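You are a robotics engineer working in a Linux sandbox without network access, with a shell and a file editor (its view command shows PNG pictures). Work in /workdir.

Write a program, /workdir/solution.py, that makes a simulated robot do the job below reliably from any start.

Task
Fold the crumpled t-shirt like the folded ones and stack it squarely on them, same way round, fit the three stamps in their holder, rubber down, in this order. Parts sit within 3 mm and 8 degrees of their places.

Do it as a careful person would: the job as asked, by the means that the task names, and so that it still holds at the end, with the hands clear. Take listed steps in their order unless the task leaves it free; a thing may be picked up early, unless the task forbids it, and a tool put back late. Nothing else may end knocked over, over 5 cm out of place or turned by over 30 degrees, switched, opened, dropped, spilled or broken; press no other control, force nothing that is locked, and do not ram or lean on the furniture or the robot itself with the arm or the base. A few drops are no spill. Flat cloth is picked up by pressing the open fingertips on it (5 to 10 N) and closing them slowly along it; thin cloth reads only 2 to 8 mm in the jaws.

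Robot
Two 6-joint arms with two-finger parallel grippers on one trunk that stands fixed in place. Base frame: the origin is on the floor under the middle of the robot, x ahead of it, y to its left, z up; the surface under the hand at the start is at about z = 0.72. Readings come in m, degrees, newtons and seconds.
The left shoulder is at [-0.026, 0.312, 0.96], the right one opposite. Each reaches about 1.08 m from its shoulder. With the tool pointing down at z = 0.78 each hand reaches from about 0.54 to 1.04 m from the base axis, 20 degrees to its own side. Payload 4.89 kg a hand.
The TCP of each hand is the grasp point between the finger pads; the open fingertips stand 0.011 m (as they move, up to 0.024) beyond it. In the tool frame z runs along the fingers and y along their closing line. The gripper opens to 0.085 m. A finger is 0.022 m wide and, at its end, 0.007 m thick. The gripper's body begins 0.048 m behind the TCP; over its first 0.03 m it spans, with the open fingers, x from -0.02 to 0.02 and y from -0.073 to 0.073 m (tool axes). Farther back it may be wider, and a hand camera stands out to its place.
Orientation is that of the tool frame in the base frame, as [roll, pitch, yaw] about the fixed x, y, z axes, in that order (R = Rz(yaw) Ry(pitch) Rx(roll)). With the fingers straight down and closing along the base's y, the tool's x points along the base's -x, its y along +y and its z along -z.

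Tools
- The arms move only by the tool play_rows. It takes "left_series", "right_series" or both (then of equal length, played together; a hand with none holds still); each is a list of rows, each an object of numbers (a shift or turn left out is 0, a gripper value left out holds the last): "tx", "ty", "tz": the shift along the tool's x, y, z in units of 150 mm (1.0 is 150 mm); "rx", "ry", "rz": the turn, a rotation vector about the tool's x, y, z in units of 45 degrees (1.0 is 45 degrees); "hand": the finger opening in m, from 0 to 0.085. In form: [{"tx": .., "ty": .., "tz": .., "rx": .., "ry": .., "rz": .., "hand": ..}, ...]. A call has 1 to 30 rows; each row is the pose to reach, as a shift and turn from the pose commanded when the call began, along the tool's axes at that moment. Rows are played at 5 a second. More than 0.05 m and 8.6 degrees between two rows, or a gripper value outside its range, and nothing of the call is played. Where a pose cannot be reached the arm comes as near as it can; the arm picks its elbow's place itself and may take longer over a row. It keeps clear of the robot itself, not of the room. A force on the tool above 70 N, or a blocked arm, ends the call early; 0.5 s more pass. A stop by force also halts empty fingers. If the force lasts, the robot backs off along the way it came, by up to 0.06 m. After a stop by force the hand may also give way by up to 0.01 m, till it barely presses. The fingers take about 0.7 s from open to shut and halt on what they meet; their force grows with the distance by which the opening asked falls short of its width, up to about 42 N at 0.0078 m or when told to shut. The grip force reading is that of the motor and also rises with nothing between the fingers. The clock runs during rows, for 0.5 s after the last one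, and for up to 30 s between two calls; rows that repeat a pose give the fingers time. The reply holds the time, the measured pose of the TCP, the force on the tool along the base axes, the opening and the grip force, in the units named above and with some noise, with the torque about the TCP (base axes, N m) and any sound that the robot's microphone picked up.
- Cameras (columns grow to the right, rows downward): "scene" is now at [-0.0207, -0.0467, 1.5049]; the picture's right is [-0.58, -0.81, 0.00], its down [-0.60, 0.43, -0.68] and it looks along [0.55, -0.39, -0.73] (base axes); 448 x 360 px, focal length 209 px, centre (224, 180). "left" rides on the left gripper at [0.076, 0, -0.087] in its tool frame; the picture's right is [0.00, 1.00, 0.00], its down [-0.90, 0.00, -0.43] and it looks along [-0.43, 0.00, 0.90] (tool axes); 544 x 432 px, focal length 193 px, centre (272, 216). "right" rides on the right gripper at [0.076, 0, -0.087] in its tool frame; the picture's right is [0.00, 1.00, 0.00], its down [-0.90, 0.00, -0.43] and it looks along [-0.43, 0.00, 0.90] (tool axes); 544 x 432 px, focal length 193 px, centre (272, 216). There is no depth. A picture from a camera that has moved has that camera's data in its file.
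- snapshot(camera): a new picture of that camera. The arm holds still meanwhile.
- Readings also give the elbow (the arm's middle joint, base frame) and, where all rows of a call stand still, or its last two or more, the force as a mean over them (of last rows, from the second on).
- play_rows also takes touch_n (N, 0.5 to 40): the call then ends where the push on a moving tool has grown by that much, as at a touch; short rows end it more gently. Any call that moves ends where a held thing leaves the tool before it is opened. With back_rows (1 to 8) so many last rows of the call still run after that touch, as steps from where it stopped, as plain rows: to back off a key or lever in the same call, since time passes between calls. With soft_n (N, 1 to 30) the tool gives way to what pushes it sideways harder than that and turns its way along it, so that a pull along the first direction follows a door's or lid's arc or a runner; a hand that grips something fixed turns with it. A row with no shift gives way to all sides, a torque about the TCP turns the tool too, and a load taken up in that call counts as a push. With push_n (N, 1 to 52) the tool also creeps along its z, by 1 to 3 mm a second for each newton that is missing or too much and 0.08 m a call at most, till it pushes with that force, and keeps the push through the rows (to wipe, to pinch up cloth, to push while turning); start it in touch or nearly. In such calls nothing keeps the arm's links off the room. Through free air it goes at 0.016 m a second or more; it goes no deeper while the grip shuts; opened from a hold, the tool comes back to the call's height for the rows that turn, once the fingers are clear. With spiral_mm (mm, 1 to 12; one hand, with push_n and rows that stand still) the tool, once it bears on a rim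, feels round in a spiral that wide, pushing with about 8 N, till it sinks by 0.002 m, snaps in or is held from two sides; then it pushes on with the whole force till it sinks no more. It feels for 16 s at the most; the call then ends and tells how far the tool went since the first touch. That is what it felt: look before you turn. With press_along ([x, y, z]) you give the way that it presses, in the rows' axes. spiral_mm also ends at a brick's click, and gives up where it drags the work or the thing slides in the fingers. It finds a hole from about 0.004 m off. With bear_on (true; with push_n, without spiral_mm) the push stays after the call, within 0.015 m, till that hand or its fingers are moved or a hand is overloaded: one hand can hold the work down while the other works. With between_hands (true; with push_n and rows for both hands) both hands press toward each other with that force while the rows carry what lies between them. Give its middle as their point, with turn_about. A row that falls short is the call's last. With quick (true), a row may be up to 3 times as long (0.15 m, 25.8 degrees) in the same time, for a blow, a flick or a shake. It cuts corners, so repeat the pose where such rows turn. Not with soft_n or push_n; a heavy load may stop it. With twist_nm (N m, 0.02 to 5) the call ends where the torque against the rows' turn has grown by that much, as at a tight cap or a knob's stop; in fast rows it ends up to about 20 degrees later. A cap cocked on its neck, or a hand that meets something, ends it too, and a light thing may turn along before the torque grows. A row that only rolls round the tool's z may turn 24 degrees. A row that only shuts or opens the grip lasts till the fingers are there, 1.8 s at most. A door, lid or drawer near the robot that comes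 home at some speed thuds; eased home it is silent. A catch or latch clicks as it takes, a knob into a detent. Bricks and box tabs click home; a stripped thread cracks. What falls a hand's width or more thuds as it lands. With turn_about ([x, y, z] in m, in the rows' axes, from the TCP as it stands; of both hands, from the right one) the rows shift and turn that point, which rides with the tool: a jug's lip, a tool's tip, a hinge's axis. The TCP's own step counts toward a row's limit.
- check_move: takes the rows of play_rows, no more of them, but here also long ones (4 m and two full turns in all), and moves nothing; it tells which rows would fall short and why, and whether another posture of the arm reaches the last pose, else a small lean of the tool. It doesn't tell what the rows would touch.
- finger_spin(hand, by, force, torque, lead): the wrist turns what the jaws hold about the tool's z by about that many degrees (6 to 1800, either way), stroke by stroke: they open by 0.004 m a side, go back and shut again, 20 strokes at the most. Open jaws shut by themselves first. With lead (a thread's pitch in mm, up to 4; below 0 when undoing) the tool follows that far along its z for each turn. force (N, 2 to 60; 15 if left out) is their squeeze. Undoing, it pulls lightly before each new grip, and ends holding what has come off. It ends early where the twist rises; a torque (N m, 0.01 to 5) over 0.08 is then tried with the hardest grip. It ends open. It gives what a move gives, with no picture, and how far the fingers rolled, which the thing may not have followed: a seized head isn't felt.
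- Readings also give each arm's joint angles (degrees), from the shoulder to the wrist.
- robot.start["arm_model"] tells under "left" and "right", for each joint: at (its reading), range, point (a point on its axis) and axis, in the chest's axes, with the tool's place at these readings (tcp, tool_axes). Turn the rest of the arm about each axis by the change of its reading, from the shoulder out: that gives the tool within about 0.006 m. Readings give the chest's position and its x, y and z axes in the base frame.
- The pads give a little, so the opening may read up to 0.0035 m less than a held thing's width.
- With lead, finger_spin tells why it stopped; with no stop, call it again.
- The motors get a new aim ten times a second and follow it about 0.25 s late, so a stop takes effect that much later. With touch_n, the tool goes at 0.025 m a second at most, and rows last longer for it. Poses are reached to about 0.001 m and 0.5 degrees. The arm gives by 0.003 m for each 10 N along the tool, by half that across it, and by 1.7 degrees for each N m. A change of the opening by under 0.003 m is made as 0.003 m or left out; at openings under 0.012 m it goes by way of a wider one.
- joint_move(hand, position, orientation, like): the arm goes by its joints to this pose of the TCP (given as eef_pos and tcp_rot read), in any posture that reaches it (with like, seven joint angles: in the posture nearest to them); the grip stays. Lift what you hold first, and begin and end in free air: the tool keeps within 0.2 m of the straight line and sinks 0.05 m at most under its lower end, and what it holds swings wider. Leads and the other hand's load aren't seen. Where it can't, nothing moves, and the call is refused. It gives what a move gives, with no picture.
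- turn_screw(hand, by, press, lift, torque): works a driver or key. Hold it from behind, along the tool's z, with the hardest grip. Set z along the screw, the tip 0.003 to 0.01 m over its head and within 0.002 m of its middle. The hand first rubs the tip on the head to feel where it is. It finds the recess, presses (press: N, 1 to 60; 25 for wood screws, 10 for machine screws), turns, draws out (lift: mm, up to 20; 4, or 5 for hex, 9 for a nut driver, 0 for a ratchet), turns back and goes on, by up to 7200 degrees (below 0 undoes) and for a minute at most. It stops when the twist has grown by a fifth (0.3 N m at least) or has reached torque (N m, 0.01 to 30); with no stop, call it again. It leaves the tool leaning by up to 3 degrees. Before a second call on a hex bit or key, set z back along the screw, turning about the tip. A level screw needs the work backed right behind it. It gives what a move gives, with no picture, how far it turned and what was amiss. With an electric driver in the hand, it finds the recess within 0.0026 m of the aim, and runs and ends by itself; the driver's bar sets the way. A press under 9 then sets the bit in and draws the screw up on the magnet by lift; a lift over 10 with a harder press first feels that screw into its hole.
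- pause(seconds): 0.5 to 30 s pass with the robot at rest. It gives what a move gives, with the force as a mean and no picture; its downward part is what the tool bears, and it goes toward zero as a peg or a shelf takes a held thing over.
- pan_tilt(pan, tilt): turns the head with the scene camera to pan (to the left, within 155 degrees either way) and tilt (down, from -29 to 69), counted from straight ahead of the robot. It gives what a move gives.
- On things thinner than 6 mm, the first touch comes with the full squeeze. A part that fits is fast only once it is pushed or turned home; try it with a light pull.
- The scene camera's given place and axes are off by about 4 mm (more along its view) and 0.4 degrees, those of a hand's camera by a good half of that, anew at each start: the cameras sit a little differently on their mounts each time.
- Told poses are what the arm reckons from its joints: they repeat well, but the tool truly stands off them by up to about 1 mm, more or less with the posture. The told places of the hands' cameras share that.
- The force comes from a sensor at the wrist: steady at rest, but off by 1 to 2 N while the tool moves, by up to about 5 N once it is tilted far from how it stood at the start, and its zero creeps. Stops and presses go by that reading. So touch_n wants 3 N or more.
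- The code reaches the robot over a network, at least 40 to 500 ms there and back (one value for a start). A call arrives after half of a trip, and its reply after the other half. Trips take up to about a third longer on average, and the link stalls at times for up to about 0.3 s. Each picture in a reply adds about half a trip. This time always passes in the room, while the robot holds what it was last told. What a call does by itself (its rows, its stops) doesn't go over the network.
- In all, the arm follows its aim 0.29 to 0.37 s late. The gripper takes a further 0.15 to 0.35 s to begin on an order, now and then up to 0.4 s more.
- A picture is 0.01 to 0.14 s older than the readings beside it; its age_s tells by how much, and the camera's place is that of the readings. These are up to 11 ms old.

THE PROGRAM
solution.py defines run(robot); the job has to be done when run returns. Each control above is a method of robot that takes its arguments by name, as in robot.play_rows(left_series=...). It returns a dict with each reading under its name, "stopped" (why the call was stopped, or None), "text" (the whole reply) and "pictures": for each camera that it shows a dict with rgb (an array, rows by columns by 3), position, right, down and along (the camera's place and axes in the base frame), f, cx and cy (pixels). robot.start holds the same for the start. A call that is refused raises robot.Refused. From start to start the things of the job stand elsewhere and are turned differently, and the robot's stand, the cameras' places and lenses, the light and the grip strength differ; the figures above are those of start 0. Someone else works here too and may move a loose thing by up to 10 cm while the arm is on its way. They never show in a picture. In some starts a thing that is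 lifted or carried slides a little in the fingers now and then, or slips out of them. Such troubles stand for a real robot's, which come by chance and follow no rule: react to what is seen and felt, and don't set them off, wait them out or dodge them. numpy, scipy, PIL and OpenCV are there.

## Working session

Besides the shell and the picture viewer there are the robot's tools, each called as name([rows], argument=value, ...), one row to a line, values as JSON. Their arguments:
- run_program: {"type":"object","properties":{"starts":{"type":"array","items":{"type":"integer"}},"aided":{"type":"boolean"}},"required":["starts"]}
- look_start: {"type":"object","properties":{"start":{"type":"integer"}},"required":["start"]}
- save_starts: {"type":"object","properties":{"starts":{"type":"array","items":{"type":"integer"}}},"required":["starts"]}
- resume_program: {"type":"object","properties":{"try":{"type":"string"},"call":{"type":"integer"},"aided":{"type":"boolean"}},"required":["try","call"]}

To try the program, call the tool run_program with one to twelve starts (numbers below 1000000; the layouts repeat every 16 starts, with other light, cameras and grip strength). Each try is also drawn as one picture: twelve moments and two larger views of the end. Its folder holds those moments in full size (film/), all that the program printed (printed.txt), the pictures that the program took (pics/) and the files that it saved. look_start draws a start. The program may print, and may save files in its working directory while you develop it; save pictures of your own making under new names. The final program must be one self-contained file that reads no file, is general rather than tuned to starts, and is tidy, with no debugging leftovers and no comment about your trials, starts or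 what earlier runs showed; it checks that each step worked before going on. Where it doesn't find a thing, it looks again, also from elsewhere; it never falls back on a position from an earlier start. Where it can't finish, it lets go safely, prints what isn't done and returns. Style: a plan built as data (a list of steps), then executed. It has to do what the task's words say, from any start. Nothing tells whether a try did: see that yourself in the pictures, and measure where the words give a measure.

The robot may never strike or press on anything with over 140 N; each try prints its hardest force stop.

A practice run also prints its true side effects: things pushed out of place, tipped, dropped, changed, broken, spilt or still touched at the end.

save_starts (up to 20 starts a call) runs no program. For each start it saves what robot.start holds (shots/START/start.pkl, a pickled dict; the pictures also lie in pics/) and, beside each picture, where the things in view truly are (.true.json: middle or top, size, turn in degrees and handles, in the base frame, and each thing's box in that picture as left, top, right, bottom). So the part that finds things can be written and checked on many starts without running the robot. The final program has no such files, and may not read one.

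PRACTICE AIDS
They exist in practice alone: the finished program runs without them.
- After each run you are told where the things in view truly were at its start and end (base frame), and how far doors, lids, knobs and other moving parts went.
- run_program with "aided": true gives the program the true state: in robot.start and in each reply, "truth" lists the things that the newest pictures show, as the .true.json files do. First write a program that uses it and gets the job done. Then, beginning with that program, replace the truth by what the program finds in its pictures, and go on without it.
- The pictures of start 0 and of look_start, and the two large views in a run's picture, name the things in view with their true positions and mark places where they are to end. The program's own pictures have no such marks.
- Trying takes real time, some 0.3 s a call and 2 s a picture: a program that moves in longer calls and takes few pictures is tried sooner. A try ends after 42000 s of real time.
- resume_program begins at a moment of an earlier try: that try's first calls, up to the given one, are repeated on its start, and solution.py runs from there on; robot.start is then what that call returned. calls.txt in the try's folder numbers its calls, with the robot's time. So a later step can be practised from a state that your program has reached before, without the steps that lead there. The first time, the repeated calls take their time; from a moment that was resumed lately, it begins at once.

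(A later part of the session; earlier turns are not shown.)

```bash
cd /workdir && cat src/b_see.py src/c_parts.py src/g_find.py src/f_worker.py
```

```text
# ---------------------------------------------------------------- seeing

SHIRT_TINT = vec(-0.305, 0, 0.075)


class Grid:
    """A square-celled map of the table's plane: rows run along x, columns along y."""

    def __init__(self, low, high, cell):
        self.low, self.cell = np.asarray(low, float), cell
        axes = [np.arange(a, b, cell) for a, b in zip(low, high)]
        self.points = np.stack(np.meshgrid(*axes, indexing="ij"), -1)

    def read(self, values, points, outside=0.0):
        index = np.moveaxis((np.asarray(points) - self.low) / self.cell, -1, 0)
        found = ndimage.map_coordinates(np.asarray(values, np.float32), index.reshape(2, -1), order=1, cval=outside)
        return found.reshape(index.shape[1:])

    def depth(self, mask):
        """Distance to the mask's border: positive inside, negative outside."""
        inside, outside = (cv2.distanceTransform(m.astype(np.uint8), cv2.DIST_L2, 5) for m in (mask, ~mask))
        return (np.minimum(inside, 1e4) - np.minimum(outside, 1e4) + np.where(mask, -0.5, 0.5)) * self.cell

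    def grown(self, mask, by):
        return self.depth(mask) > -by

    def opened(self, mask, by):
        return mask & self.grown(self.depth(mask) > by, by + self.cell)

    def closed(self, mask, by):
        return ~self.opened(~mask, by)

    def ring(self, mask, inner, outer):
        return abs(self.depth(mask) + (inner + outer) / 2) < (outer - inner) / 2

    def inside(self, corners):
        cells = np.round((corners - self.low) / self.cell).astype(np.int32)
        return cv2.fillPoly(np.zeros(self.points.shape[:2], np.uint8), [cells[:, ::-1].copy()], 1) > 0

    def area(self, mask):
        return mask.sum() * self.cell ** 2

    def outline(self, mask, spacing=0.004):
        contours, _ = cv2.findContours(mask.astype(np.uint8), cv2.RETR_EXTERNAL, cv2.CHAIN_APPROX_NONE)
        ring = max(contours, key=cv2.contourArea)[:, 0, ::-1] * self.cell + self.low
        points, normals = resampled(ndimage.gaussian_filter1d(ring, 1.0, axis=0, mode="wrap"), spacing)
        return points + normals * self.cell / 2, normals


def resampled(ring, spacing):
    """Evenly spaced points round a closed line, anticlockwise, and their outward normals."""
    following = np.roll(ring, -1, axis=0)
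    if np.sum(ring[:, 0] * following[:, 1] - ring[:, 1] * following[:, 0]) < 0:
        ring = ring[::-1]
    ring = np.vstack([ring, ring[:1]])
    run = np.append(0, np.cumsum(norm(np.diff(ring, axis=0))))
    at = np.linspace(0, run[-1], max(8, int(run[-1] / spacing)), endpoint=False)
    points = np.stack([np.interp(at, run, ring[:, k]) for k in (0, 1)], -1)
    return points, turned(unit(np.roll(points, -1, axis=0) - np.roll(points, 1, axis=0)), -90)


def project(picture, xy, z):
    offset = np.concatenate([xy, np.broadcast_to(z, xy.shape[:-1])[..., None]], -1) - picture["position"]
    depth = np.maximum(offset @ picture["along"], 1e-4)
    return (picture["cx"] - 0.5 + picture["f"] * (offset @ picture["right"]) / depth,
            picture["cy"] - 0.5 + picture["f"] * (offset @ picture["down"]) / depth)


class View:
    """A picture laid on one level, as if seen from straight above. A hand's gap masks its fingers."""

    def __init__(self, picture, grid, z, gap=None):
        self.picture, self.grid, self.z = picture, grid, z
        self.u, self.v = u, v = project(picture, grid.points, z)
        rows, columns = picture["rgb"].shape[:2]
        self.seen = (u > 1) & (v > 1) & (u < columns - 2) & (v < rows - 2)
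        if gap is not None:
            aside, below = abs(u - picture["cx"]) / picture["f"], (v - picture["cy"]) / picture["f"]
            finger = 4.0 * gap - 0.05
            self.seen &= ~((below > 0.05) & (aside > finger) & (aside < finger + 0.37))
            self.seen &= ~((below > 0.31) & (aside > finger)) & (below < 0.62)
        self.rgb = self.laid(cv2.GaussianBlur(np.asarray(picture["rgb"], np.float32), (0, 0), 0.6))
        red, green, blue = np.moveaxis(np.log(self.rgb + 4) + np.float32(picture.get("balance", 0)), -1, 0)
        self.light, self.red_blue, self.red_green, self.green_blue = green, red - blue, red - green, green - blue

    def laid(self, image):
        return cv2.remap(image, self.u.astype(np.float32), self.v.astype(np.float32), cv2.INTER_LINEAR)

    def blue(self):
        return self.seen & (self.red_blue < -0.17) & (self.green_blue < 0.07)

    def red(self):
        return self.seen & (self.red_green > 0.45) & (self.green_blue < 0.35)

    def green(self):
        return self.seen & (self.red_green < -0.08) & (self.green_blue > 0.16)

    def yellow(self):
        return self.seen & (self.green_blue - 1.5 * self.red_green > 0.3) & (self.red_green > -0.05)

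    def orange(self):
        glaring = (self.rgb[..., 0] > 250) & (self.red_green > 0.25) & (self.red_blue > 0.65)
        return self.seen & (glaring | (self.red_green > 0.3) & (self.green_blue > 0.42) & (self.red_blue > 0.88))

    def wooden(self):
        return self.seen & (self.red_blue > 0.47)

    def plain(self):
        """Wide, even stretches that are neither cloth, nor floor, nor the robot's dark base."""
        shades = cv2.GaussianBlur(np.log(np.asarray(self.picture["rgb"], np.float32) + 10), (0, 0), 1.5)
        shades = np.dstack([shades[..., 1], 1.5 * (shades[..., 0] - shades[..., 2])])
        slope = np.sqrt(np.sum(np.square(np.gradient(shades, axis=(0, 1))), (0, 3)))
        even = self.seen & (self.laid(slope) < 0.015) & ~self.blue() & ~self.wooden()
        even &= self.light > np.percentile(np.append(self.light[self.seen], 0), 90) - 0.85
        return joined(blobs(self.grid, self.grid.opened(even, 0.012), 0.03), self.grid)


def colour_balance(views):
    """What has to be added to one camera's log colours to give the shirts in its views their usual tint."""
    masks = [view.grid.opened(view.blue(), 0.02) for view in views]
    tints = np.vstack([np.dstack([view.red_green, 0 * view.light, -view.green_blue])[mask]
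                       for view, mask in zip(views, masks)])
    return np.clip(SHIRT_TINT - np.median(tints, 0), -0.1, 0.1) if len(tints) > 150 else np.zeros(3)


def blobs(grid, mask, least_area=0.0):
    """The mask's connected parts, the largest first."""
    labels, _ = ndimage.label(mask)
    areas = np.bincount(labels.ravel())[1:] * grid.cell ** 2
    return [labels == i + 1 for i in np.argsort(-areas) if areas[i] >= least_area]


def joined(pieces, grid):
    return sum(pieces, np.zeros(grid.points.shape[:2], bool))


def hull(mask):
    filled = np.zeros(mask.shape, np.uint8)
    if mask.any():
        cv2.fillConvexPoly(filled, cv2.convexHull(np.int32(np.argwhere(mask)[:, ::-1])), 1)
    return filled > 0


def box_round(points):
    """The place of the smallest rectangle round the points, with its x along the short side."""
    middle, size, angle = cv2.minAreaRect(np.float32(points * 1000))
    return vec(*np.divide(middle, 1000), angle + 90 * (size[0] > size[1]))


# ---------------------------------------------------------------- the stamps and their holder
# The holder's own x runs across it. A stamp's own x lies the same way when it sits in its pocket.

def rectangle(length, width):
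    return resampled(np.array([(1, 1), (-1, 1), (-1, -1), (1, -1)]) * (length / 2, width / 2), 0.002)


def circle(width):
    return resampled(heading(np.arange(0, 360, 5)) * width / 2, 0.002)


Stamp = namedtuple("Stamp", "name mark shape widths symmetry pocket")
STAMPS = (Stamp("square", View.red, rectangle(0.044, 0.044), {0: 0.044, 90: 0.044}, 90, vec(0, 0.075)),
          Stamp("round", View.yellow, circle(0.048), dict.fromkeys(range(0, 180, 15), 0.048), 15, vec(0, -0.005)),
          Stamp("oblong", View.green, rectangle(0.056, 0.03), {0: 0.03, 90: 0.056}, 180, vec(0, -0.08)))
STAMP_HEIGHT = 0.032
HOLDER_SIZE = vec(0.0745, 0.2202)
RIM_Z, POCKET_Z = 0.736, 0.7255


def aligned(shape, grid, mask, place, reaches=(0.015, 0.01, 0.006, 0.004, 0.003, 0.002, 0.002)):
    """The shape moved onto the mask's outline: its place, its scale and the share of it that fits."""
    own, own_normals = shape
    outline, outline_normals = grid.outline(mask, 0.001)
    tree = cKDTree(np.hstack([outline, 0.004 * outline_normals]))
    place, scale = np.array(place, float), 1.0
    for reach in reaches:
        arms, normals = turned(own * scale, place[2]), turned(own_normals, place[2])
        distance, index = tree.query(np.hstack([place[:2] + arms, 0.004 * normals]))
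        weights = np.maximum(1 - (distance / reach) ** 2, 0)
        misses = np.sum((outline[index] - place[:2] - arms) * normals, -1)
        slopes = np.column_stack([normals, np.sum(turned(arms, 90) * normals, -1), np.sum(arms * normals, -1)])
        weighted = slopes.T * weights
        step = np.linalg.solve(weighted @ slopes + np.diag([0.1, 0.1, 1e-3, 2e-3]), weighted @ misses)
        place += vec(*step[:2], np.degrees(step[2]))
        scale *= 1 + step[3]
    return place, scale, np.mean(distance < 0.002)


def holder_in(view, near):
    """The holder's place, either way round."""
    grid = view.grid
    pieces = blobs(grid, grid.opened(view.orange(), 0.002), 0.002)
    if pieces:
        core = min(pieces, key=lambda piece: norm(grid.points[piece] - near).min())
        table = np.median(view.red_blue[grid.ring(core, 0.015, 0.04) & view.seen])
        tinted = view.seen & (view.red_blue > 0.6 * table + 0.4 * np.median(view.red_blue[core]))
        mask = max(blobs(grid, grid.opened(tinted, 0.002)), key=lambda piece: (piece & core).sum())
        guesses = [box_round(grid.points[part]) for part in (mask, core)]
        place, scale, share = max((aligned(rectangle(*HOLDER_SIZE), grid, mask, guess) for guess in guesses),
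                                  key=lambda fit: fit[2])
        if share > 0.6 and abs(scale - 1) < 0.07:
            return place
    raise Setback("the holder is not in view")


def pockets_matched(view, place):
    """The holder's place, turned the way round in which the pockets' rims lie on edges in the picture."""
    shades = cv2.GaussianBlur(view.light, (0, 0), 2.0)
    edges = np.hypot(*np.gradient(shades))
    rims = np.vstack([stamp.shape[0] + 0.001 * stamp.shape[1] + stamp.pocket for stamp in STAMPS])
    return max((place, place + (0, 0, 180)), key=lambda way: np.sqrt(view.grid.read(edges, placed(rims, way))).mean())


def marks_in(view, stamp):
    """The places where the stamp's mark shows on wood."""
    grid, wood = view.grid, view.wooden() & ~view.red() & ~view.orange()
    marks = blobs(grid, grid.opened(stamp.mark(view), 0.001), 0.00004)[:20]
    return [grid.points[mark].mean(0) for mark in marks
            if grid.area(mark) < 0.0012 and wood[grid.ring(mark, 0.003, 0.007)].mean() > 0.6]


def mark_near(view, stamp, near, within):
    for mark in marks_in(view, stamp):
        if norm(mark - near) < within:
            return mark
    raise Setback(f"the {stamp.name} stamp is not where it was seen")


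def stamp_in(view, stamp, near):
    """The stamp's place, from the outline of its top."""
    grid, middle = view.grid, mark_near(view, stamp, near, 0.04)
    distance, mark = norm(grid.points - middle), stamp.mark(view)
    wood = (distance < 0.019) & ~grid.grown(mark, 0.002) & view.wooden()
    top = view.seen & (view.red_blue > np.median(view.red_blue[wood]) - 0.22)
    top &= view.red_green < np.median(view.red_green[wood]) + 0.13
    top = ndimage.binary_fill_holes(top | grid.grown(mark & (distance < 0.018), 0.001) | (distance < 0.01))
    top = min(blobs(grid, grid.opened(top & (distance < 0.042), 0.003)), key=lambda piece: distance[piece].min())
    fits = [aligned(stamp.shape, grid, top, (*middle, angle)) for angle in range(0, stamp.symmetry, 30)]
    place, scale, share = max(fits, key=lambda fit: fit[2])
    if share < 0.5 or not 0.88 < scale < 1.25:
        raise Setback(f"the {stamp.name} stamp's outline is unclear")
    return place


# ---------------------------------------------------------------- steps: looking round

def overviews(camera, pictures, balance):
    gap = OPEN if camera in HANDS else None
    return [View({**picture, "balance": balance}, ROOM_GRID, TABLE_Z, gap) for picture in pictures]


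def survey(work):
    """Maps the tables from several places, and tells the pile from the crumpled shirt."""
    for x, y, z in itertools.islice(work.vantages, 4):
        work.travel({hand: pose((x, y * SIDE[hand]), z) for hand in HANDS}, dict.fromkeys(HANDS, OPEN))
        for hand in HANDS:
            work.overviews[hand].append(work.snapshot(hand))
        if not work.overviews["scene"]:
            work.call("pan_tilt", pan=0, tilt=55)
            work.overviews["scene"].append(work.snapshot("scene"))
    views = []
    for camera, pictures in work.overviews.items():
        work.balances[camera] = colour_balance(overviews(camera, pictures, 0))
        views += overviews(camera, pictures, work.balances[camera])
    work.room = room = Room(views)
    if len(room.shirts) < 2:
        raise Setback("the pile and the crumpled shirt are not both in view")
    for pile in room.shirts[:4]:
        with contextlib.suppress(Setback):
            work.pile = find_pile(work, room.middle(pile))
            heap = next(piece for piece in room.shirts if piece is not pile)
            work.shirt_near = room.middle(heap)
            room.settle(pile, heap)
            work.flat_places = places_to_fold(room, work.pile)
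            return
    raise Setback("none of the shirts in view is folded")


def find_pile(work, near):
    """The place of the pile's top shirt."""
    for height in (0.33, 0.42):
        cloth = Cloth(work.look(near, height, PILE_Z - 0.004, 0.26, 0.0015))
        fit, near = cloth.packet(), cloth.middle
        if cloth.whole:
            break
    if not fit or fit.share < 0.85 or not 0.031 < cloth.area < 0.045:
        raise Setback("the pile is not in view")
    return fit.place


def from_packet(place, points):
    """How far points lie outside the edges of a folded shirt at this place."""
    return np.max(abs(unplaced(points, place) - PACKET_MIDDLE) - vec(PACKET_LENGTH, PACKET_WIDTH) / 2, -1)


def from_pile(work, points):
    return from_packet(work.pile, points)


def find_shirt(work):
    """The shirt as it lies on the table now, or None if it shows nowhere beside the pile."""
    if work.cloth:
        return work.cloth
    elsewhere = [vec(0.55, y) for y in (0.0, 0.5, -0.5, 0.95, -0.95)]
    for near in [work.shirt_near] + sorted(elsewhere, key=lambda spot: norm(spot - work.shirt_near)):
        with contextlib.suppress(Setback):
            for height, turn in ((0.53, 0), (0.53, 0), (0.6, 70)):
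                view = work.look(near, height, TABLE_Z + 0.008, turn=turn)
                points = view.grid.points
                work.cloth = Cloth(view, (from_pile(work, points) < 0.035) | (work.room.clearance(points) < -0.12))
                work.shirt_near = near = work.cloth.middle
                if work.cloth.whole and norm(near - points.mean((0, 1))) < 0.15:
                    break
        if work.cloth:
            return work.cloth


def find_holder(work):
    """Measures the holder's place and tells which way round it stands."""
    room = work.room
    round_pile = placed(PACKET_MIDDLE + 0.25 * heading(np.arange(0, 360, 90)), work.pile)
    for near in [room.middle(piece) for piece in room.holders[:3]] + list(round_pile):
        with contextlib.suppress(Setback):
            rough = holder_in(work.look(near, 0.28, RIM_Z, 0.25), near)
            views = work.look_closely(rough[:2], RIM_Z, 0.14, 0.0007, rough[2])
            work.holder = agreed_place([pockets_matched(view, holder_in(view, rough[:2])) for view in views], 360)
            return
    raise Setback("the holder is not in view")


def agreed_place(places, symmetry):
    first, second = places
    turn = wrap(second[2] - first[2], symmetry)
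    if norm(second[:2] - first[:2]) > 0.014 or abs(turn) > 10:
        raise Setback("two views disagree")
    return vec(*(first[:2] + second[:2]) / 2, first[2] + turn / 2)


def find_stamp(work, stamp):
    """The stamp's place, and the close views of it."""
    offsets = [vec(-0.05, 0)] + [radius * heading(angle) for radius in (0.17, 0.33) for angle in range(210, -150, -60)]
    for spot in [*work.stamps_near.get(stamp.name, ()), *placed(offsets, (*work.holder[:2], work.pile[2]))]:
        with contextlib.suppress(Setback):
            overview = work.look(spot, 0.25, TABLE_Z + STAMP_HEIGHT, 0.33, 0.0012)
            seen = {each.name: marks for each in STAMPS if (marks := marks_in(overview, each))}
            work.stamps_near.update(seen)
            for mark in sorted(seen.get(stamp.name, ()), key=lambda mark: norm(mark - spot))[:2]:
                with contextlib.suppress(Setback):
                    views = list(work.look_closely(mark, TABLE_Z + STAMP_HEIGHT, 0.085, 0.0005))
                    return agreed_place([stamp_in(view, stamp, mark) for view in views], stamp.symmetry), views
    raise Setback(f"the {stamp.name} stamp is not in view")


# ---------------------------------------------------------------- looking and handling

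CAMERA_BACK = 0.076
FULL_GAP = 0.016
PINCH_PUSH = 6
VANTAGES = [(0.40, 0.80, 1.28), (0.62, 0.72, 1.22), (0.62, 0.25, 1.25), (0.42, 0.22, 1.28),
            (0.30, 0.90, 1.25), (0.50, 0.50, 1.32), (0.75, 0.45, 1.15)]


class Worker(Arms):
    """The two arms, and what is known of the room and the things in it."""

    def __init__(self, robot):
        super().__init__(robot)
        self.vantages, self.overviews = itertools.cycle(VANTAGES), {"left": [], "right": [], "scene": []}
        self.room = self.pile = self.holder = self.flat_places = None
        self.shirt_near = self.shirt_angle = self.heart_end = self.cloth = None
        self.stamps_near, self.combed, self.uses = {}, set(), Counter()
        self.way, self.leeway, self.setbacks = None, 0.015, 0

    def move(self, *legs):
        """Plays the legs; if they end early, the arms are given more room from then on."""
        reply = self.play(*legs)
        if cut_short(reply):
            self.leeway += 0.0 if "left the tool" in reply["text"] else 0.01
            raise Setback(f"a move ended early ({reply['stopped'] or 'out of reach'})")

    def travel(self, goals, gaps={}):
        """Takes hands through free air to these poses; a hand that has none is parked."""
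        poses = route(self.room, {hand: self.pose(hand) for hand in HANDS}, {**PARKED, **goals}, self.leeway)
        self.move(*legs_of(poses, BRISK, 0, 1), *legs_of(poses, FAST, 1, -2, gaps),
                  *legs_of(poses, BRISK, -2, -1, gaps))

    def view(self, hand, middle, z, half, cell):
        return View(self.snapshot(hand), Grid(middle - half, middle + half, cell), z, self.gap(hand))

    def look(self, middle, height, z=TABLE_Z, half=0.42, cell=0.002, turn=0):
        """A view of the place from the hand that gets over it best."""
        choices = []
        for hand, lean in itertools.product(HANDS, range(0, 60, 5)):
            outwards = unit(middle - ARM_FOOT[hand])
            p = pose(middle, z, bearing(outwards) / 2 + turn, outwards * lean)
            p[:3] -= height * pointing(p)
            choices.append((min(both_margin(self.room, {hand: p}), 0.03) - 0.0003 * lean, hand, p))
        _, hand, p = max(choices, key=lambda choice: choice[0])
        self.travel({hand: p}, {hand: OPEN})
        return self.view(hand, middle, z, half, cell)

    def look_closely(self, middle, z, half, cell, yaw=90.0):
        """Two views from straight above and from opposite sides, so that the camera's errors cancel."""
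        choices = []
        for hand, turn in itertools.product(HANDS, range(-75, 91, 15)):
            yaws = yaw + turn + vec(0, 180)
            poses = pose(middle + CAMERA_BACK * heading(yaws), z + 0.115, yaws)
            poses[:, 3] -= 360 * np.round(roll(hand, poses) / 360)
            choices.append((min(both_margin(self.room, {hand: poses}).min(), 0.03) - 0.0003 * abs(turn), hand, poses))
        _, hand, poses = max(choices, key=lambda choice: choice[0])
        for p in sorted(poses, key=lambda p: abs(p[3] - self.pose(hand)[3])):
            self.travel({hand: p}, {hand: OPEN})
            yield self.view(hand, middle, z, half, cell)

    def pinch(self, way, span=0.04):
        """Presses the open fingertips on the cloth's edge and closes them along it, the inner one resting."""
        todo = {hand: poses[0] for hand, poses in way.poses.items()}
        inwards = {hand: pose(closing_way(p), 0) for hand, p in todo.items()}
        hover = 0.003 + fingertip(span) - fingertip(0)
        for attempt in range(3):
            down = {hand: raised(p, hover) + inwards[hand] * (0.008 * attempt - span / 2) for hand, p in todo.items()}
            if attempt == 0:
                over = max(({hand: within_reach(hand, raised(p, by)) for hand, p in down.items()}
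                            for by in (0.05, 0.035, 0.02)), key=lambda poses: min(both_margin(self.room, poses), 0))
                self.travel(over, dict.fromkeys(todo, span))
                self.move(Leg(down, 0.1))
                self.check_cloth_unmoved(next(iter(todo)))
                self.way, self.cloth, self.heart_end = way, None, None
            else:
                self.move(grip_leg(todo, span), Leg({hand: raised(p, 0.02) for hand, p in down.items()}, GENTLE),
                          Leg(down, 0.1))
            rest = {hand: self.aim(hand) for hand in todo}
            closing = [Leg({hand: p + inwards[hand] * span / 2 * share for hand, p in rest.items()}, span / 1.1,
                           dict.fromkeys(todo, span * (1 - share))) for share in (1 / 3, 2 / 3, 1)]
            self.play(*[grip_leg(todo, span)] * 3, *closing, grip_leg(todo, 0.0), push_n=PINCH_PUSH)
            if max(map(self.gap, todo)) > FULL_GAP:
                self.move(grip_leg(todo, 0.0))
            if max(map(self.gap, todo)) > FULL_GAP:
                raise Setback("the fingers met something hard")
            todo = {hand: p for hand, p in todo.items() if self.gap(hand) < EMPTY_GAP}
            if not todo:
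                return
        raise Setback("the fingers caught no cloth")

    def check_cloth_unmoved(self, hand):
        cloth, view = self.cloth, self.view(hand, self.pose(hand)[:2], self.cloth.view.z, 0.09, 0.003)
        depth, unprinted = (cloth.grid.read(cloth.grid.depth(mask), view.grid.points)
                            for mask in (cloth.mask, ~cloth.mask | cloth.view.blue()))
        gone = view.seen & (depth > 0.012) & (unprinted > 0.045) & (view.red_blue > -0.1)
        come = view.blue() & (depth < -0.03) & (from_pile(self, view.grid.points) > 0.04)
        if view.grid.area(gone | come) > 0.001 * (1 + 2 * self.setbacks):
            raise Setback("the shirt no longer lies as it was seen")

    def carry(self, *legs):
        """Moves what the hands hold, and makes sure that they still do."""
        self.move(*legs)
        if not all(map(self.holds, self.way.poses)):
            raise Setback("it slipped out of the fingers")

    def release(self, by=0.026, sweep=0.0):
        """Opens the fingers, sweeps on to comb down what they held, and draws them back along themselves."""
        poses, self.way = self.way.poses, None
        for length in np.linspace(sweep, 0, 4):
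            swept = {hand: self.aim(hand) + pose(length * unit(p[-1, :2] - p[-2, :2]), 0) for hand, p in poses.items()}
            if both_margin(self.room, swept) > ENOUGH:
                break
        back = {hand: p - np.append(0.04 * pointing(p), np.zeros(3)) for hand, p in swept.items()}
        exits, _ = eased(self.room, {hand: np.array([swept[hand], p, raised(p, 0.05)]) for hand, p in back.items()}, 12)
        back, up = ({hand: p[k] for hand, p in exits.items()} for k in (1, 2))
        self.move(Leg({}, gaps={hand: min(self.gap(hand) + by, OPEN) for hand in poses}), Leg(swept, 0.08),
                  Leg(back, 0.12), Leg(up if both_margin(self.room, up) > ENOUGH else back, BRISK))

    def let_go(self):
        """Sets down whatever is still held: at the end of its way if that is near, else back where it lay."""
        self.cloth = None
        if not self.way:
            return
        poses = self.way.poses
        off = sum(norm(p[:, :3] - self.pose(hand)[:3]) for hand, p in poses.items()) / len(poses)
        if off[-1] > 0.04 and any(map(self.holds, poses)):
            self.shirt_near = np.mean([p[0, :2] for p in poses.values()], 0)
            with contextlib.suppress(Setback):
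                self.play(*[Leg({hand: raised(p[i], 0.006) for hand, p in poses.items()}, GENTLE)
                            for i in range(off.argmin(), -1, -1)])
        with contextlib.suppress(Setback):
            self.release(0.02)
```

```bash
cd /workdir && ls runs | tail -15; ls runs/*163* | head -80; cat dev/dbg.py; cat dev/e32.py; ls dev
```

```text
031_start148
031_start149
031_start150
032_start160
032_start161
032_start162
032_start163
032_start165
032_start166
032_start169
032_start170
032_start172
032_start173
032_start174
032_start175
calls.txt
film
film.png
log.txt
pics
printed.txt
s002_left_survey.json
s002_left_survey.png
s003_right_survey.json
s003_right_survey.png
s005_scene_survey.json
s005_scene_survey.png
s007_left_survey.json
s007_left_survey.png
s008_right_survey.json
s008_right_survey.png
s010_left_survey.json
s010_left_survey.png
s011_right_survey.json
s011_right_survey.png
s013_left_survey.json
s013_left_survey.png
s014_right_survey.json
s014_right_survey.png
s016_left_find_pile-look.json
s016_left_find_pile-look.png
s018_right_find_shirt-look.json
s018_right_find_shirt-look.png
s021_right_pinch-check_cloth_unmoved.json
s021_right_pinch-check_cloth_unmoved.png
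s027_left_find_shirt-look.json
s027_left_find_shirt-look.png
s030_left_pinch-check_cloth_unmoved.json
s030_left_pinch-check_cloth_unmoved.png
s038_left_find_shirt-look.json
s038_left_find_shirt-look.png
s041_left_pinch-check_cloth_unmoved.json
s041_left_pinch-check_cloth_unmoved.png
s047_left_find_shirt-look.json
s047_left_find_shirt-look.png
s050_right_pinch-check_cloth_unmoved.json
s050_right_pinch-check_cloth_unmoved.png
s055_left_find_shirt-look.json
s055_left_find_shirt-look.png
s058_right_pinch-check_cloth_unmoved.json
s058_right_pinch-check_cloth_unmoved.png
s063_left_find_shirt-look.json
s063_left_find_shirt-look.png
s066_right_pinch-check_cloth_unmoved.json
s066_right_pinch-check_cloth_unmoved.png
s071_left_find_shirt-look.json
s071_left_find_shirt-look.png
s073_left_find_pile-look.json
s073_left_find_pile-look.png
s076_right_pinch-check_cloth_unmoved.json
s076_right_pinch-check_cloth_unmoved.png
s083_left_stack_seen-look.json
s083_left_stack_seen-look.png
s092_left_stack_seen-look.json
s092_left_stack_seen-look.png
s094_left_find_holder-look.json
s094_left_find_holder-look.png
s096_left_find_holder-look_closely.json
s096_left_find_holder-look_closely.png
s098_left_find_holder-look_closely.json
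s098_left_find_holder-look_closely.png
s100_left_find_stamp-look.json
s100_left_find_stamp-look.png
s102_right_find_stamp-look_closely.json
s102_right_find_stamp-look_closely.png
s104_right_find_stamp-look_closely.json
s104_right_find_stamp-look_closely.png
s106_right_move_stamp-grip_stamp.json
s106_right_move_stamp-grip_stamp.png
s118_left_find_stamp-look.json
s118_left_find_stamp-look.png
s120_left_find_stamp-look_closely.json
s120_left_find_stamp-look_closely.png
s122_left_find_stamp-look_closely.json
s122_left_find_stamp-look_closely.png

# ---- dev harness
import time, json, traceback, inspect
LOG=open('log.txt','w'); T0=time.time(); CAP=100
np.set_printoptions(precision=3,suppress=True,linewidth=200)
def log(*a,**k): print(*a,file=LOG,flush=True)
HEAPS={0:(.462,-.886),1:(.362,-.058),2:(.385,-.039),3:(.429,-.774),4:(.363,-.822),5:(.376,-.895),6:(.852,-.318),7:(.39,-.868),8:(.392,-.117),9:(.364,-.062),10:(.344,-.027),11:(.424,-.176),12:(.462,-.009),13:(.355,-.019),14:(.41,-.075),15:(.326,-.047)}
SKIP={'play_rows','f','call','snapshot','view','play','move','travel','run','run0','<module>','<listcomp>','<genexpr>','<lambda>','where','w'}
def where(n=2):
    f=inspect.currentframe().f_back; out=[]
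    while f and len(out)<n and f.f_code.co_name not in('run0','run'):
        if f.f_code.co_name not in SKIP: out.append(f.f_code.co_name)
        f=f.f_back
    return '-'.join(out[::-1])
class Spy:
    def __init__(s,robot):
        s.r=robot; s.start=robot.start; s.Refused=robot.Refused; s.n=0; s.true={}; s.note(s.start); s.last=s.start
    def note(s,r):
        for t in r.get('truth',[]):
            if t['name']=='folded blue t-shirt' and t['centre'][2]<.74: continue
            s.true[t['name']]=t
    def layout(s):
        c=s.true['blue t-shirt']['centre'][:2]; return min(HEAPS,key=lambda k:norm(vec(*HEAPS[k])-c))
    def __getattr__(s,name):
        def f(**k):
            t=time.time()
            if t-T0>CAP*60: raise RuntimeError('time cap')
            try: r=getattr(s.r,name)(**k)
            except s.Refused as e: log('REFUSED',name,e); raise
            s.n+=1; s.note(r)
            if 'left_eef_pos' in r: s.last=r
            if name=='check_move': return r
            if name=='snapshot':
                sh=s.true.get('blue t-shirt'); tag=where()
                log(s.n,'snap',k['camera'],tag,*([sh.get('lies_open'),sh.get('top_z')] if sh else []))
                p=dict(r['pictures'][k['camera']]); fn='s%03d_%s_%s'%(s.n,k['camera'],tag)
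                cv2.imwrite(fn+'.png',p.pop('rgb')[:,:,::-1]); p={a:np.array(b).tolist() for a,b in p.items()}
                if sh and 'own_corners' in sh: p['own']=sh['own_corners']+[sh['neck']]
                p['gap']=s.last.get(k['camera']+'_finger_gap',0); p['joints']=[s.last[h+'_eef_pos']+s.last[h+'_tcp_rot'] for h in HANDS]; json.dump(s.true,open('true%03d.json'%s.n,'w'))
                json.dump(p,open(fn+'.json','w')); return r
            log(s.n,where(1),*['%s=%s'%(a.replace('_series','')[:5],b if 'series' not in a else len(b)) for a,b in k.items() if a!='quick'],'real %.0f'%(time.time()-t),'t',r.get('t'),(r.get('stopped') or '').replace('stopped in row','STOP').replace('the force on the tool changed by as much as was asked','touch').split('; the commanded')[0][:110],
              *['%s %s F%s g%s/%s'%(h[0],r.get(h+'_eef_pos'),r.get(h+'_contact_force'),r.get(h+'_finger_gap'),r.get(h+'_grasp_force')) for h in HANDS if h+'_series' in k])
            extra=[l for l in r['text'].split('\n') if l and not l.startswith(('t:','left_','right_','chest','head','left joints','right joints','stopped in'))]
            if extra: log('     ',extra)
            return r
        return f
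Worker_check=Worker.check_cloth_unmoved
def traced(fn,show):
    def w(*a,**k):
        t=time.process_time(); r=fn(*a,**k); log('  #',where(1),fn.__name__,show(r,*a),'cpu %.1f'%(time.process_time()-t)); return r
    return w
def why(room,poses):
    P={**PARKED,**poses}; T={'apart':arms_apart(P['left'],P['right'])}
    for h,p in poses.items():
        st=posture(h,p).stretch; m=arm_margin(room,h,p)
        T.update({h[0]+'far':STRETCH_LIMIT+.01-st,h[0]+'near':st-STRETCH_LEAST,h[0]+'roll':.002*(ROLL_LIMIT-abs(roll(h,p))),h[0]+'self':clear_of_itself(arm_links(h,p)),h[0]+'tall':np.where(m<arm_margin(None,h,p),m,1.)})
    return ','.join('%s@%.1f:%.0f'%(k,T[k].argmin()/BETWEEN,T[k].min()*1000) for k in sorted(T,key=lambda k:T[k].min())[:2])
best_way=traced(best_way,lambda r,room,*a:'%.3f %s %s'%(r.margin,why(room,r.poses),{h:(p[0,:4].round(2).tolist(),p[-1].round(2).tolist()) for h,p in r.poses.items()}))
Cloth.find=traced(Cloth.find,lambda r,c,sh,*a:'%s %.2f %s area %.2f print %s'%([k for k,v in globals().items() if v is sh],r.share,r.place,c.area/SHIRT_AREA,bool(c.print)))
Cloth.packet=traced(Cloth.packet,lambda r,c:r and '%.2f %s area %.4f'%(r.share,r.place,c.area))
agreed_place=traced(agreed_place,lambda r,p,s:'%s from %s'%(r.round(4).tolist(),np.round(p,4).tolist()))
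stacking_way=traced(stacking_way,lambda r,w,*a:'%.3f %s %s'%(r.margin,why(w.room,r.poses),{h:p[::4].round(2).tolist() for h,p in r.poses.items()}))
places_to_fold=traced(places_to_fold,lambda r,*a:'%s %s'%(r[0][0],r[1][[0,-1]]))
folding_margins=traced(folding_margins,lambda r,*a:'%.3f'%r.max())
lowest_path=traced(lowest_path,lambda r,w,s,a,b:'%s %s %s %.3f %s'%(a,r[0],b,r[1],w.stamps_near))
run0=run; print0=print
def print(*a,**k):
    if 'file' not in k: log('PRINT',*a)
    print0(*a,**k)
def setup(spy): pass
def run(robot):
    global SPY
    SPY=Spy(robot)
    try: setup(SPY); run0(SPY)
    except Exception: log(traceback.format_exc()); print0('CRASH')

CAP=600
anch.py
bind.py
bind2.py
build.sh
caps.py
chk.py
combs.py
dbg.py
e1.py
e10.py
e11.py
e12.py
e13.py
e14.py
e15.py
e16.py
e17.py
e18.py
e19.py
e2.py
e20.py
e21.py
e22.py
e23.py
e24.py
e3.py
e32.py
e4.py
e5.py
e6.py
e7.py
e8.py
e9.py
fin.py
flat.py
folds.py
hem.py
layerr.py
lib.py
lib0.py
m24.py
mock.py
mock2.py
mockall.sh
mont.py
packs.py
prep.py
res.py
rm2.py
rooms.py
roomv.py
see.py
seq.py
seq2.py
stack.py
stk.py
strip.py
stw.py
tall.py
tall2.py
tw.py
two.py
uend.py
vw.py
zoom.py
```

```bash
cd /workdir && cat src/d_room.py src/e_ways.py
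```

```text
# ---------------------------------------------------------------- the room

ROOM_GRID = Grid((0.1, -1.3), (1.3, 1.3), 0.008)
TALL_Z = 1.0
PILE_Z = 0.762


class Room:
    """Where the tables are clear, where tall things stand and where shirts and the holder may lie."""

    def __init__(self, views):
        self.grid = grid = ROOM_GRID
        plain, seen = [view.plain() for view in views], sum(view.seen for view in views)

        def agreed(colour):
            return sum(colour(view) for view in views) >= np.maximum(1, 0.55 * seen)

        self.table = grid.opened(grid.grown(sum(plain) >= np.clip(seen, 1, 2), 0.021), 0.04)
        self.shirts = self.on_table(grid.closed(agreed(View.blue), 0.02), 0.01)
        self.holders = self.on_table(grid.closed(agreed(View.orange), 0.01), 0.004)
        shirts, holders = joined(self.shirts, grid), joined(self.holders, grid)
        bare = [mask & self.table | view.blue() & grid.grown(shirts, 0.05) for view, mask in zip(views, plain)]
        low = grid.grown(shirts | holders, 0.075)
        tall = joined(blobs(grid, self.tall(views, bare) & ~low, 0.007), grid)
        self.tall_distance = -grid.depth(grid.grown(tall, 0.06) & ~self.table & ~low)
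        self.litter = agreed(View.wooden) & ~grid.grown(shirts, 0.01)
        self.things = self.clear = self.vacant = self.clear_depth = None
        self.chance = np.random.default_rng(0)

    def on_table(self, mask, least_area):
        pieces = [ndimage.binary_fill_holes(piece) for piece in blobs(self.grid, mask, least_area)]
        return [piece for piece in pieces if self.table[self.grid.ring(piece, 0.03, 0.12)].mean() > 0.15]

    def tall(self, views, bare):
        """Places behind clear table over which no camera sees through to bare table."""
        grid, solid = self.grid, np.zeros_like(self.table)
        for z in np.arange(0.86, TALL_Z, 0.02):
            through = np.zeros_like(solid)
            for view, mask in zip(views, bare):
                eye = vec(*view.picture["position"])
                behind = eye[:2] + (grid.points - eye[:2]) * (eye[2] - TABLE_Z) / (eye[2] - z)
                through |= grid.read(grid.grown(mask, 0.015), behind) > 0.5
            solid |= ~through
        nearer = [grid.points - unit(grid.points) * step for step in np.arange(0.05, 0.4, 0.05)]
        return grid.opened(solid & ~self.table & (grid.read(self.table, nearer).max(0) > 0.5), 0.012)

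    def settle(self, pile, heap):
        """Counts the table under the crumpled shirt as clear, but not that round the pile and small things."""
        grid = self.grid
        table = self.table | grid.grown(heap, 0.07) & hull(self.table & grid.grown(heap, 0.2))
        self.things = pile | self.litter
        self.clear = table & ~grid.grown(self.things, 0.015)
        self.vacant = grid.closed(table, 0.08) & ~grid.grown(pile | joined(self.holders, grid), 0.02)
        self.clear_depth = grid.depth(self.clear)

    def note(self, taken=(), put=()):
        """Notes the spots from which stamps are taken, and those where stamps are put."""
        for spot in taken:
            freed = self.vacant & (norm(self.grid.points - spot) < 0.075)
            self.things, self.clear = self.things & ~freed, self.clear | freed
        for spot in put:
            self.things |= norm(self.grid.points - spot) < 0.025
            self.clear &= norm(self.grid.points - spot) > 0.04
        self.clear_depth = self.grid.depth(self.clear)

    def middle(self, piece):
        return self.grid.points[piece].mean(0)

    def tall_distance_at(self, points):
        return np.maximum(self.grid.read(self.tall_distance, points, 1.0), 0)

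    def clearance(self, points):
        return self.grid.read(self.clear_depth, points, -1.0)

    def from_things(self, points):
        """How far points lie from the pile, the holder and the stamps."""
        return -self.grid.read(self.grid.depth(self.things), points, -1.0)

    def margins(self, shape, places):
        """How far a flat shape keeps within clear table at each place."""
        middle = (np.min(shape, 0) + np.max(shape, 0)) / 2
        rings = [resampled(middle + (shape - middle) * size, 0.04)[0] for size in (1.0, 0.8, 0.6, 0.4, 0.15)]
        return self.clearance(placed(np.vstack(rings), places[:, None])).min(-1)

    def places(self, shape, count, angles=np.arange(-180, 180, 10.0)):
        """Places at which a flat shape lies on clear table, and its margin at each."""
        spots = self.grid.points[::2, ::2][self.clear_depth[::2, ::2] > 0.08]
        spots = spots[np.max([norm(spots - foot) for foot in ARM_FOOT.values()], 0) < 1.0]
        if not len(spots):
            raise Setback("no clear table is within reach")
        origins = spots[:, None] - turned((np.min(shape, 0) + np.max(shape, 0)) / 2, angles)
        places = np.dstack([origins, np.broadcast_to(angles, origins.shape[:2])]).reshape(-1, 3)
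        margins, scatter = self.margins(shape, places), self.chance.uniform(0, 0.03, len(places))
        best = fitting(margins)
        best = best[np.argsort(-np.minimum(margins, 0.03)[best] - scatter[best])[:count]]
        return places[best], margins[best]


def fitting(margins):
    """The indices of the positive margins, or of the widest ones where there are hardly any such."""
    return np.flatnonzero(margins > min(0.0, margins.max() - 0.012))


def varied(places, margins, count):
    """The indices of the places with the widest margins, with no more of one angle than is worth it."""
    order = np.argsort(-margins)
    ranks = np.tril(abs(places[order, 2][:, None] - places[order, 2]) < 5).sum(1)
    return order[np.argsort(0.15 * ranks / count - margins[order])[:count]]


# ---------------------------------------------------------------- finding room for the arms
# A track is a row of poses of the closed fingertips, and begins where they take hold. Choices of
# tracks come as an array (choice, track, pose, 6). A way gives each track a hand and its TCP poses.
# A margin is the distance by which something keeps within its limits.

PARKED = {hand: pose((0.02, 0.77 * SIDE[hand]), 1.2, 60 * SIDE[hand]) for hand in HANDS}
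DODGES = np.vstack([lean * heading(np.arange(0, 360, 90)) for lean in (16, 32)])
PINCH_LEAN = 12
AMPLE, ENOUGH, BARELY, HARDLY = 0.06, -0.003, -0.008, -0.015
BERTH, TRAVEL_BERTH = 0.013, 0.04
RISES = ((0.93, ()), (1.07, ()), (0.93, HANDS[:1]), (0.93, HANDS[1:]), (0.93, HANDS), (1.23, ()))
BETWEEN = 4

Way = namedtuple("Way", "poses margin")


def tracks_at(tracks, places):
    """Tracks given in a thing's own frame, for each of its places."""
    tracks, places = np.asarray(tracks), np.reshape(places, (-1, 1, 1, 3))
    return pose(placed(tracks[..., :2], places), tracks[..., 2], tracks[..., 3] + places[..., 2],
                turned(tracks[..., 4:], places[..., 2]))


def chained(*parts):
    """Tracks put together from their parts; a part with one choice goes with all choices of the others."""
    parts = [np.array(part, ndmin=4) for part in parts]
    count = max(len(part) for part in parts)
    return np.concatenate([np.broadcast_to(part, (count, *part.shape[1:])) for part in parts], 2)


def soft_least(*margins):
    margins = np.clip(np.broadcast_arrays(*margins, AMPLE), -1, 1)
    return -0.012 * np.log(np.exp(-margins / 0.012).sum(0))


def filled(hand, poses, pivots=None):
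    """The poses with others in between, on arcs round the pivots or else round the arm's foot."""
    facing = 0.0 if pivots is None else 90 * SIDE[hand]
    pivots = np.broadcast_to(ARM_FOOT[hand] if pivots is None else pivots, poses[:, :2].shape)
    out = poses[:, :2] - pivots
    columns = [*pivots.T, norm(out), wrap(bearing(out) - facing) + facing, *poses[:, 2:].T]
    steps = np.arange((len(poses) - 1) * BETWEEN + 1) / BETWEEN
    x, y, radius, angle, *rest = (np.interp(steps, np.arange(len(poses)), column) for column in columns)
    return np.column_stack([np.stack([x, y], -1) + radius[:, None] * heading(angle), *rest])


def arm_margin(room, hand, p, berth=BERTH):
    """The arm's margin to its limits, to the trunk and, beyond the berth, to tall things."""
    stretch, links = posture(hand, p).stretch, arm_links(hand, p)
    spare = STRETCH_LIMIT + 0.01 - stretch
    margins = [np.minimum(spare, 2 * spare), stretch - STRETCH_LEAST, 0.002 * (ROLL_LIMIT - abs(roll(hand, p))),
               clear_of_itself(links)]
    if room:
        starts, ends = np.moveaxis(links[..., :7, :, :], -2, 0)
        spots = np.moveaxis(np.linspace(starts, ends + LINK_OVERHANGS * (ends - starts), 7), 0, -3)
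        gaps = np.hypot(room.tall_distance_at(spots[..., :2]), np.maximum(spots[..., 2] - TALL_Z, 0)) - LINK_RADII[:7]
        margins.append(gaps.min((-1, -2)) - berth)
    return np.min(margins, 0)


def both_margin(room, poses, berth=BERTH):
    poses = {**PARKED, **poses}
    apart = arms_apart(poses["left"], poses["right"])
    return np.minimum(apart, np.minimum(*(arm_margin(room, hand, poses[hand], berth) for hand in HANDS)))


def finely(poses):
    """The poses on the straight steps through each hand's row of poses."""
    return {hand: np.linspace(p[:-1], p[1:], 5, axis=1).reshape(-1, 6) for hand, p in poses.items()}


def closing_way(p):
    """The way in which the outer finger closes at a pinch; the fingers lean a little that way."""
    line = heading(p[..., 3] + 90)
    return line * np.sign(np.round(dot(line, p[..., 4:]), 3))


def with_approach(poses):
    """The poses of a track, after that from which its pinch begins."""
    first = poses[..., :1, :]
    return np.concatenate([first + pose(-0.02 * closing_way(first), 0.02), poses], -2)


def margin_along(room, poses):
    return both_margin(room, finely({hand: with_approach(p) for hand, p in poses.items()})).min()


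def hand_poses(room, hand, tracks, role, flip, dodge, pinch_too=vec(0)):
    """One hand's TCP poses for one track of each choice, and their margins; a dodge is added to its lean."""
    tips = tracks[:, role]
    poses = tips.copy()
    if dodge is not None:
        sideways = heading(tips[:, 0, 3])
        poses[:, 0, 4:] += sideways * np.clip(0.7 * dot(sideways, dodge), -PINCH_LEAN, PINCH_LEAN) * pinch_too[:, None]
        poses[:, 1:, 4:] += dodge
    for _ in range(2):
        poses[..., :3] = tips[..., :3] - fingertip(0) * pointing(poses)
        if dodge is not None:
            poses[:, 1:] = within_reach(hand, poses[:, 1:])
    poses[..., 3] += flip
    if tracks.shape[1] == 2:
        across = wrap(bearing(SIDE[hand] * (tips - tracks[:, 1 - role])) - 90)
        poses[..., 3] = np.unwrap(poses[..., 3] - across, period=360) + across
        poses[..., 3] -= 360 * np.round(roll(hand, poses).mean(-1, keepdims=True) / 360)
    else:
        poses[..., 3] -= 360 * np.round(roll(hand, poses) / 360)
    awkward = 0.0004 * norm(poses[..., 4:] - tips[..., 4:]).max(-1) + 0.00003 * abs(roll(hand, poses)).max(-1)
    awkward += 0.0001 * abs(np.diff(poses[..., 3])).sum(-1)
    return poses, np.minimum(arm_margin(room, hand, with_approach(poses)).min(-1), AMPLE - awkward)


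def dodging_poses(room, hand, tracks, role, flip, wanted):
    """The same, with the hand leaning out of the way where room is tight; at the pinch it leans sideways only."""
    poses, margins = hand_poses(room, hand, tracks, role, flip, vec(0, 0))
    tight = np.flatnonzero((-0.08 < margins) & (margins < wanted))
    at_pinch = arm_margin(room, hand, with_approach(poses[tight, :1])).min(-1) < wanted - 0.005
    outwards = tracks[tight, role, -1, :2] - tracks[tight, role - 1, -1, :2]
    for dodge in DODGES if len(tight) else ():
        leaning, gains = hand_poses(room, hand, tracks[tight], role, flip, dodge, at_pinch)
        if tracks.shape[1] == 2:
            gains = np.minimum(gains, norm(outwards) - 0.11 - 0.0042 * unit(outwards) @ dodge)
        better = gains > margins[tight] + 0.005
        poses[tight[better]], margins[tight[better]] = leaning[better], np.minimum(gains[better], wanted + 0.004)
    return poses, margins


def ways_for(room, tracks, wanted, may_lean=True):
    """All choices of tracks, for each way of sharing them out to the hands and of turning these."""
    for order in itertools.permutations(HANDS, tracks.shape[1]):
        variants = [[dodging_poses(room, hand, tracks, role, flip, wanted) if may_lean else
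                     hand_poses(room, hand, tracks, role, flip, None) for flip in (0, 180)]
                    for role, hand in enumerate(order)]
        for chosen in itertools.product(*variants):
            poses, margins = dict(zip(order, (p for p, _ in chosen))), [margin for _, margin in chosen]
            hopeful, apart = np.min(margins, 0) > -0.04, np.full(len(tracks), -0.2)
            both = {**PARKED, **{hand: p[hopeful] for hand, p in poses.items()}}
            apart[hopeful] = arms_apart(both["left"], both["right"]).min(-1)
            yield Way(poses, soft_least(*margins, apart))


def margins_of(room, tracks):
    """The best margin that each choice of tracks has."""
    return np.max([way.margin for way in ways_for(room, tracks, 0.022)], 0)


def best_way(room, tracks, merits=AMPLE, may_lean=True):
    """The best way through one of the choices, filled in; merits are other margins of the choices."""
    ways = list(ways_for(room, np.asarray(tracks), 0.01, may_lean))
    scores = soft_least([way.margin for way in ways], merits)
    best = (-np.inf, None)
    for index in np.argsort(-scores, axis=None)[:25]:
        variant, choice = np.unravel_index(index, scores.shape)
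        poses = {hand: p[choice] for hand, p in ways[variant].poses.items()}
        pivots = sum(poses.values())[:, :2] / 2 if len(poses) == 2 else None
        poses = {hand: filled(hand, p, pivots) for hand, p in poses.items()}
        if may_lean:
            poses = {hand: np.vstack([p[:1], within_reach(hand, p[1:])]) for hand, p in poses.items()}
        margin = margin_along(room, poses)
        best = max(best, (soft_least(margin, scores[variant, choice]), Way(poses, margin)), key=lambda pair: pair[0])
    way = best[1]
    if may_lean and -0.03 < way.margin < ENOUGH:
        poses = {hand: np.vstack([way.poses[hand][0], p[1:]]) for hand, p in eased(room, way.poses, 6)[0].items()}
        way = max(way, Way(poses, margin_along(room, poses)), key=lambda way: way.margin)
    return way


def hand_clearance(hand, p):
    """How far a leaning hand keeps above the pile or, when it is lower than that, above its own fingertips."""
    lowest = (arm_links(hand, p)[..., :5, :, 2].min(-1) - LINK_RADII[:5]).min(-1)
    return lowest - np.minimum(p[..., 2] + fingertip(0) * pointing(p)[..., 2], PILE_Z + 0.02) + 0.01


def pivoted(p, turns):
    """The poses p turned about the fingertips: round the vertical, sideways and along the closing line."""
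    change = pose((0, 0), 0, turns[..., 0], turned(turns[..., 1:], p[..., 3]))
    change[..., :3] = fingertip(0) * (pointing(p) - pointing(p + change))
    return p + change


def eased(room, poses, swing):
    """The hands' poses, pivoted as far as it takes to have room and no farther, and what these are worth."""
    chance, count, shape = np.random.default_rng(0), len(next(iter(poses.values()))), (50, 1, len(poses), 3)
    turns, limits = np.zeros(3), np.array([(10, PINCH_LEAN, 0)] + [(45, 80, 60)] * (count - 1))[:, None]
    for size in np.geomspace(swing, 1, 16):
        steps = size * chance.standard_normal(shape) * (chance.random(shape) < 0.4)
        tried = np.clip(turns + np.vstack([0 * steps[:1], steps]), -limits, limits)
        both = {hand: pivoted(p, tried[..., k, :]) for k, (hand, p) in enumerate(poses.items())}
        margins = np.min([both_margin(room, both), *(hand_clearance(hand, p) for hand, p in both.items())], 0)
        worth = np.minimum(margins, 0.012) - 0.004 * np.sum((tried / np.maximum(limits, 1)) ** 2, (-1, -2))
        turns = tried[worth.argmax(0), np.arange(count)]
    return {hand: pivoted(p, turns[:, k]) for k, (hand, p) in enumerate(poses.items())}, worth.max(0)


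def leaning_poses(room, tracks):
    """The best poses along two tracks, with hands that may lean far; the second step bows out round the shoulders."""
    ways = [eased(room, {hand: p[0] for hand, p in way.poses.items()}, 30) for way in ways_for(room, tracks, 0, False)]
    poses, _ = max(ways, key=lambda way: way[1].min() + way[1][0] + way[1][-1])
    pivots = sum(poses.values())[:, :2] / 2
    bow = 0.08 * np.sin(np.pi * np.clip(np.arange((len(pivots) - 1) * BETWEEN + 1) / BETWEEN - 1, 0, 1))
    return {hand: filled(hand, p, pivots) + np.outer(bow, pose((1, 0), 0)) for hand, p in poses.items()}


def above(hand, p, height, slant):
    """The pose p taken up to this height, on a slant towards the arm's foot."""
    rise, inwards = max(0, height - p[2]), ARM_FOOT[hand] - p[:2]
    return within_reach(hand, p + pose(np.clip(norm(inwards) - 0.38, 0, slant * rise) * unit(inwards), rise))


def shortfall(room, poses, leeway):
    """By how much a route lacks the leeway; near its ends it need not have more room than these have."""
    poses = finely(poses)
    margins = both_margin(room, poses, TRAVEL_BERTH)
    gone = [np.min([norm(p[:, :3] - p[end, :3]) + (norm(p[-1] - p[0]) < 1) for p in poses.values()], 0)
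            for end in (0, -1)]
    wanted = [margins[end] + 0.2 * gone[end] for end in (0, -1)]
    return np.max(np.minimum(leeway, np.minimum(*wanted)) - margins)


def route(room, here, goals, leeway):
    """Rows of poses for both hands through free air: the plainest route that has room."""
    best = (np.inf, None)
    for plainest in range(3):
        for height, slanting in RISES if room else RISES[-1:]:
            up, over = ({hand: above(hand, p, height, 3 * (hand in slanting)) for hand, p in ends.items()}
                        for ends in (here, goals))
            detours = ([[]],
                       [[{**up, hand: over[hand]}] for hand in HANDS],
                       [[{**up, hand: PARKED[hand]}, {**over, hand: PARKED[hand]}] for hand in HANDS] + [[PARKED]])
            for detour in detours[plainest]:
                stations = [here, up, *detour, over, goals]
                poses = {hand: filled(hand, np.array([station[hand] for station in stations])) for hand in HANDS}
                poses = {hand: np.vstack([within_reach(hand, p[:-1]), p[-1:]]) for hand, p in poses.items()}
                best = min(best, (shortfall(room, poses, leeway), poses), key=lambda pair: pair[0])
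                if best[0] < 0.006:
                    return poses
    leaning = {hand: np.vstack([here[hand], p[1:-1], goals[hand]]) for hand, p in eased(room, best[1], 10)[0].items()}
    return leaning if shortfall(room, leaning, leeway) < best[0] else best[1]


def legs_of(poses, speed, first=0, last=-1, gaps={}):
    """The legs through filled poses, from one of the original poses to a later one."""
    stations = range(0, len(next(iter(poses.values()))), BETWEEN)
    return [Leg({hand: p[i + 1] for hand, p in poses.items()}, speed, gaps)
            for i in range(stations[first], stations[last])]
```

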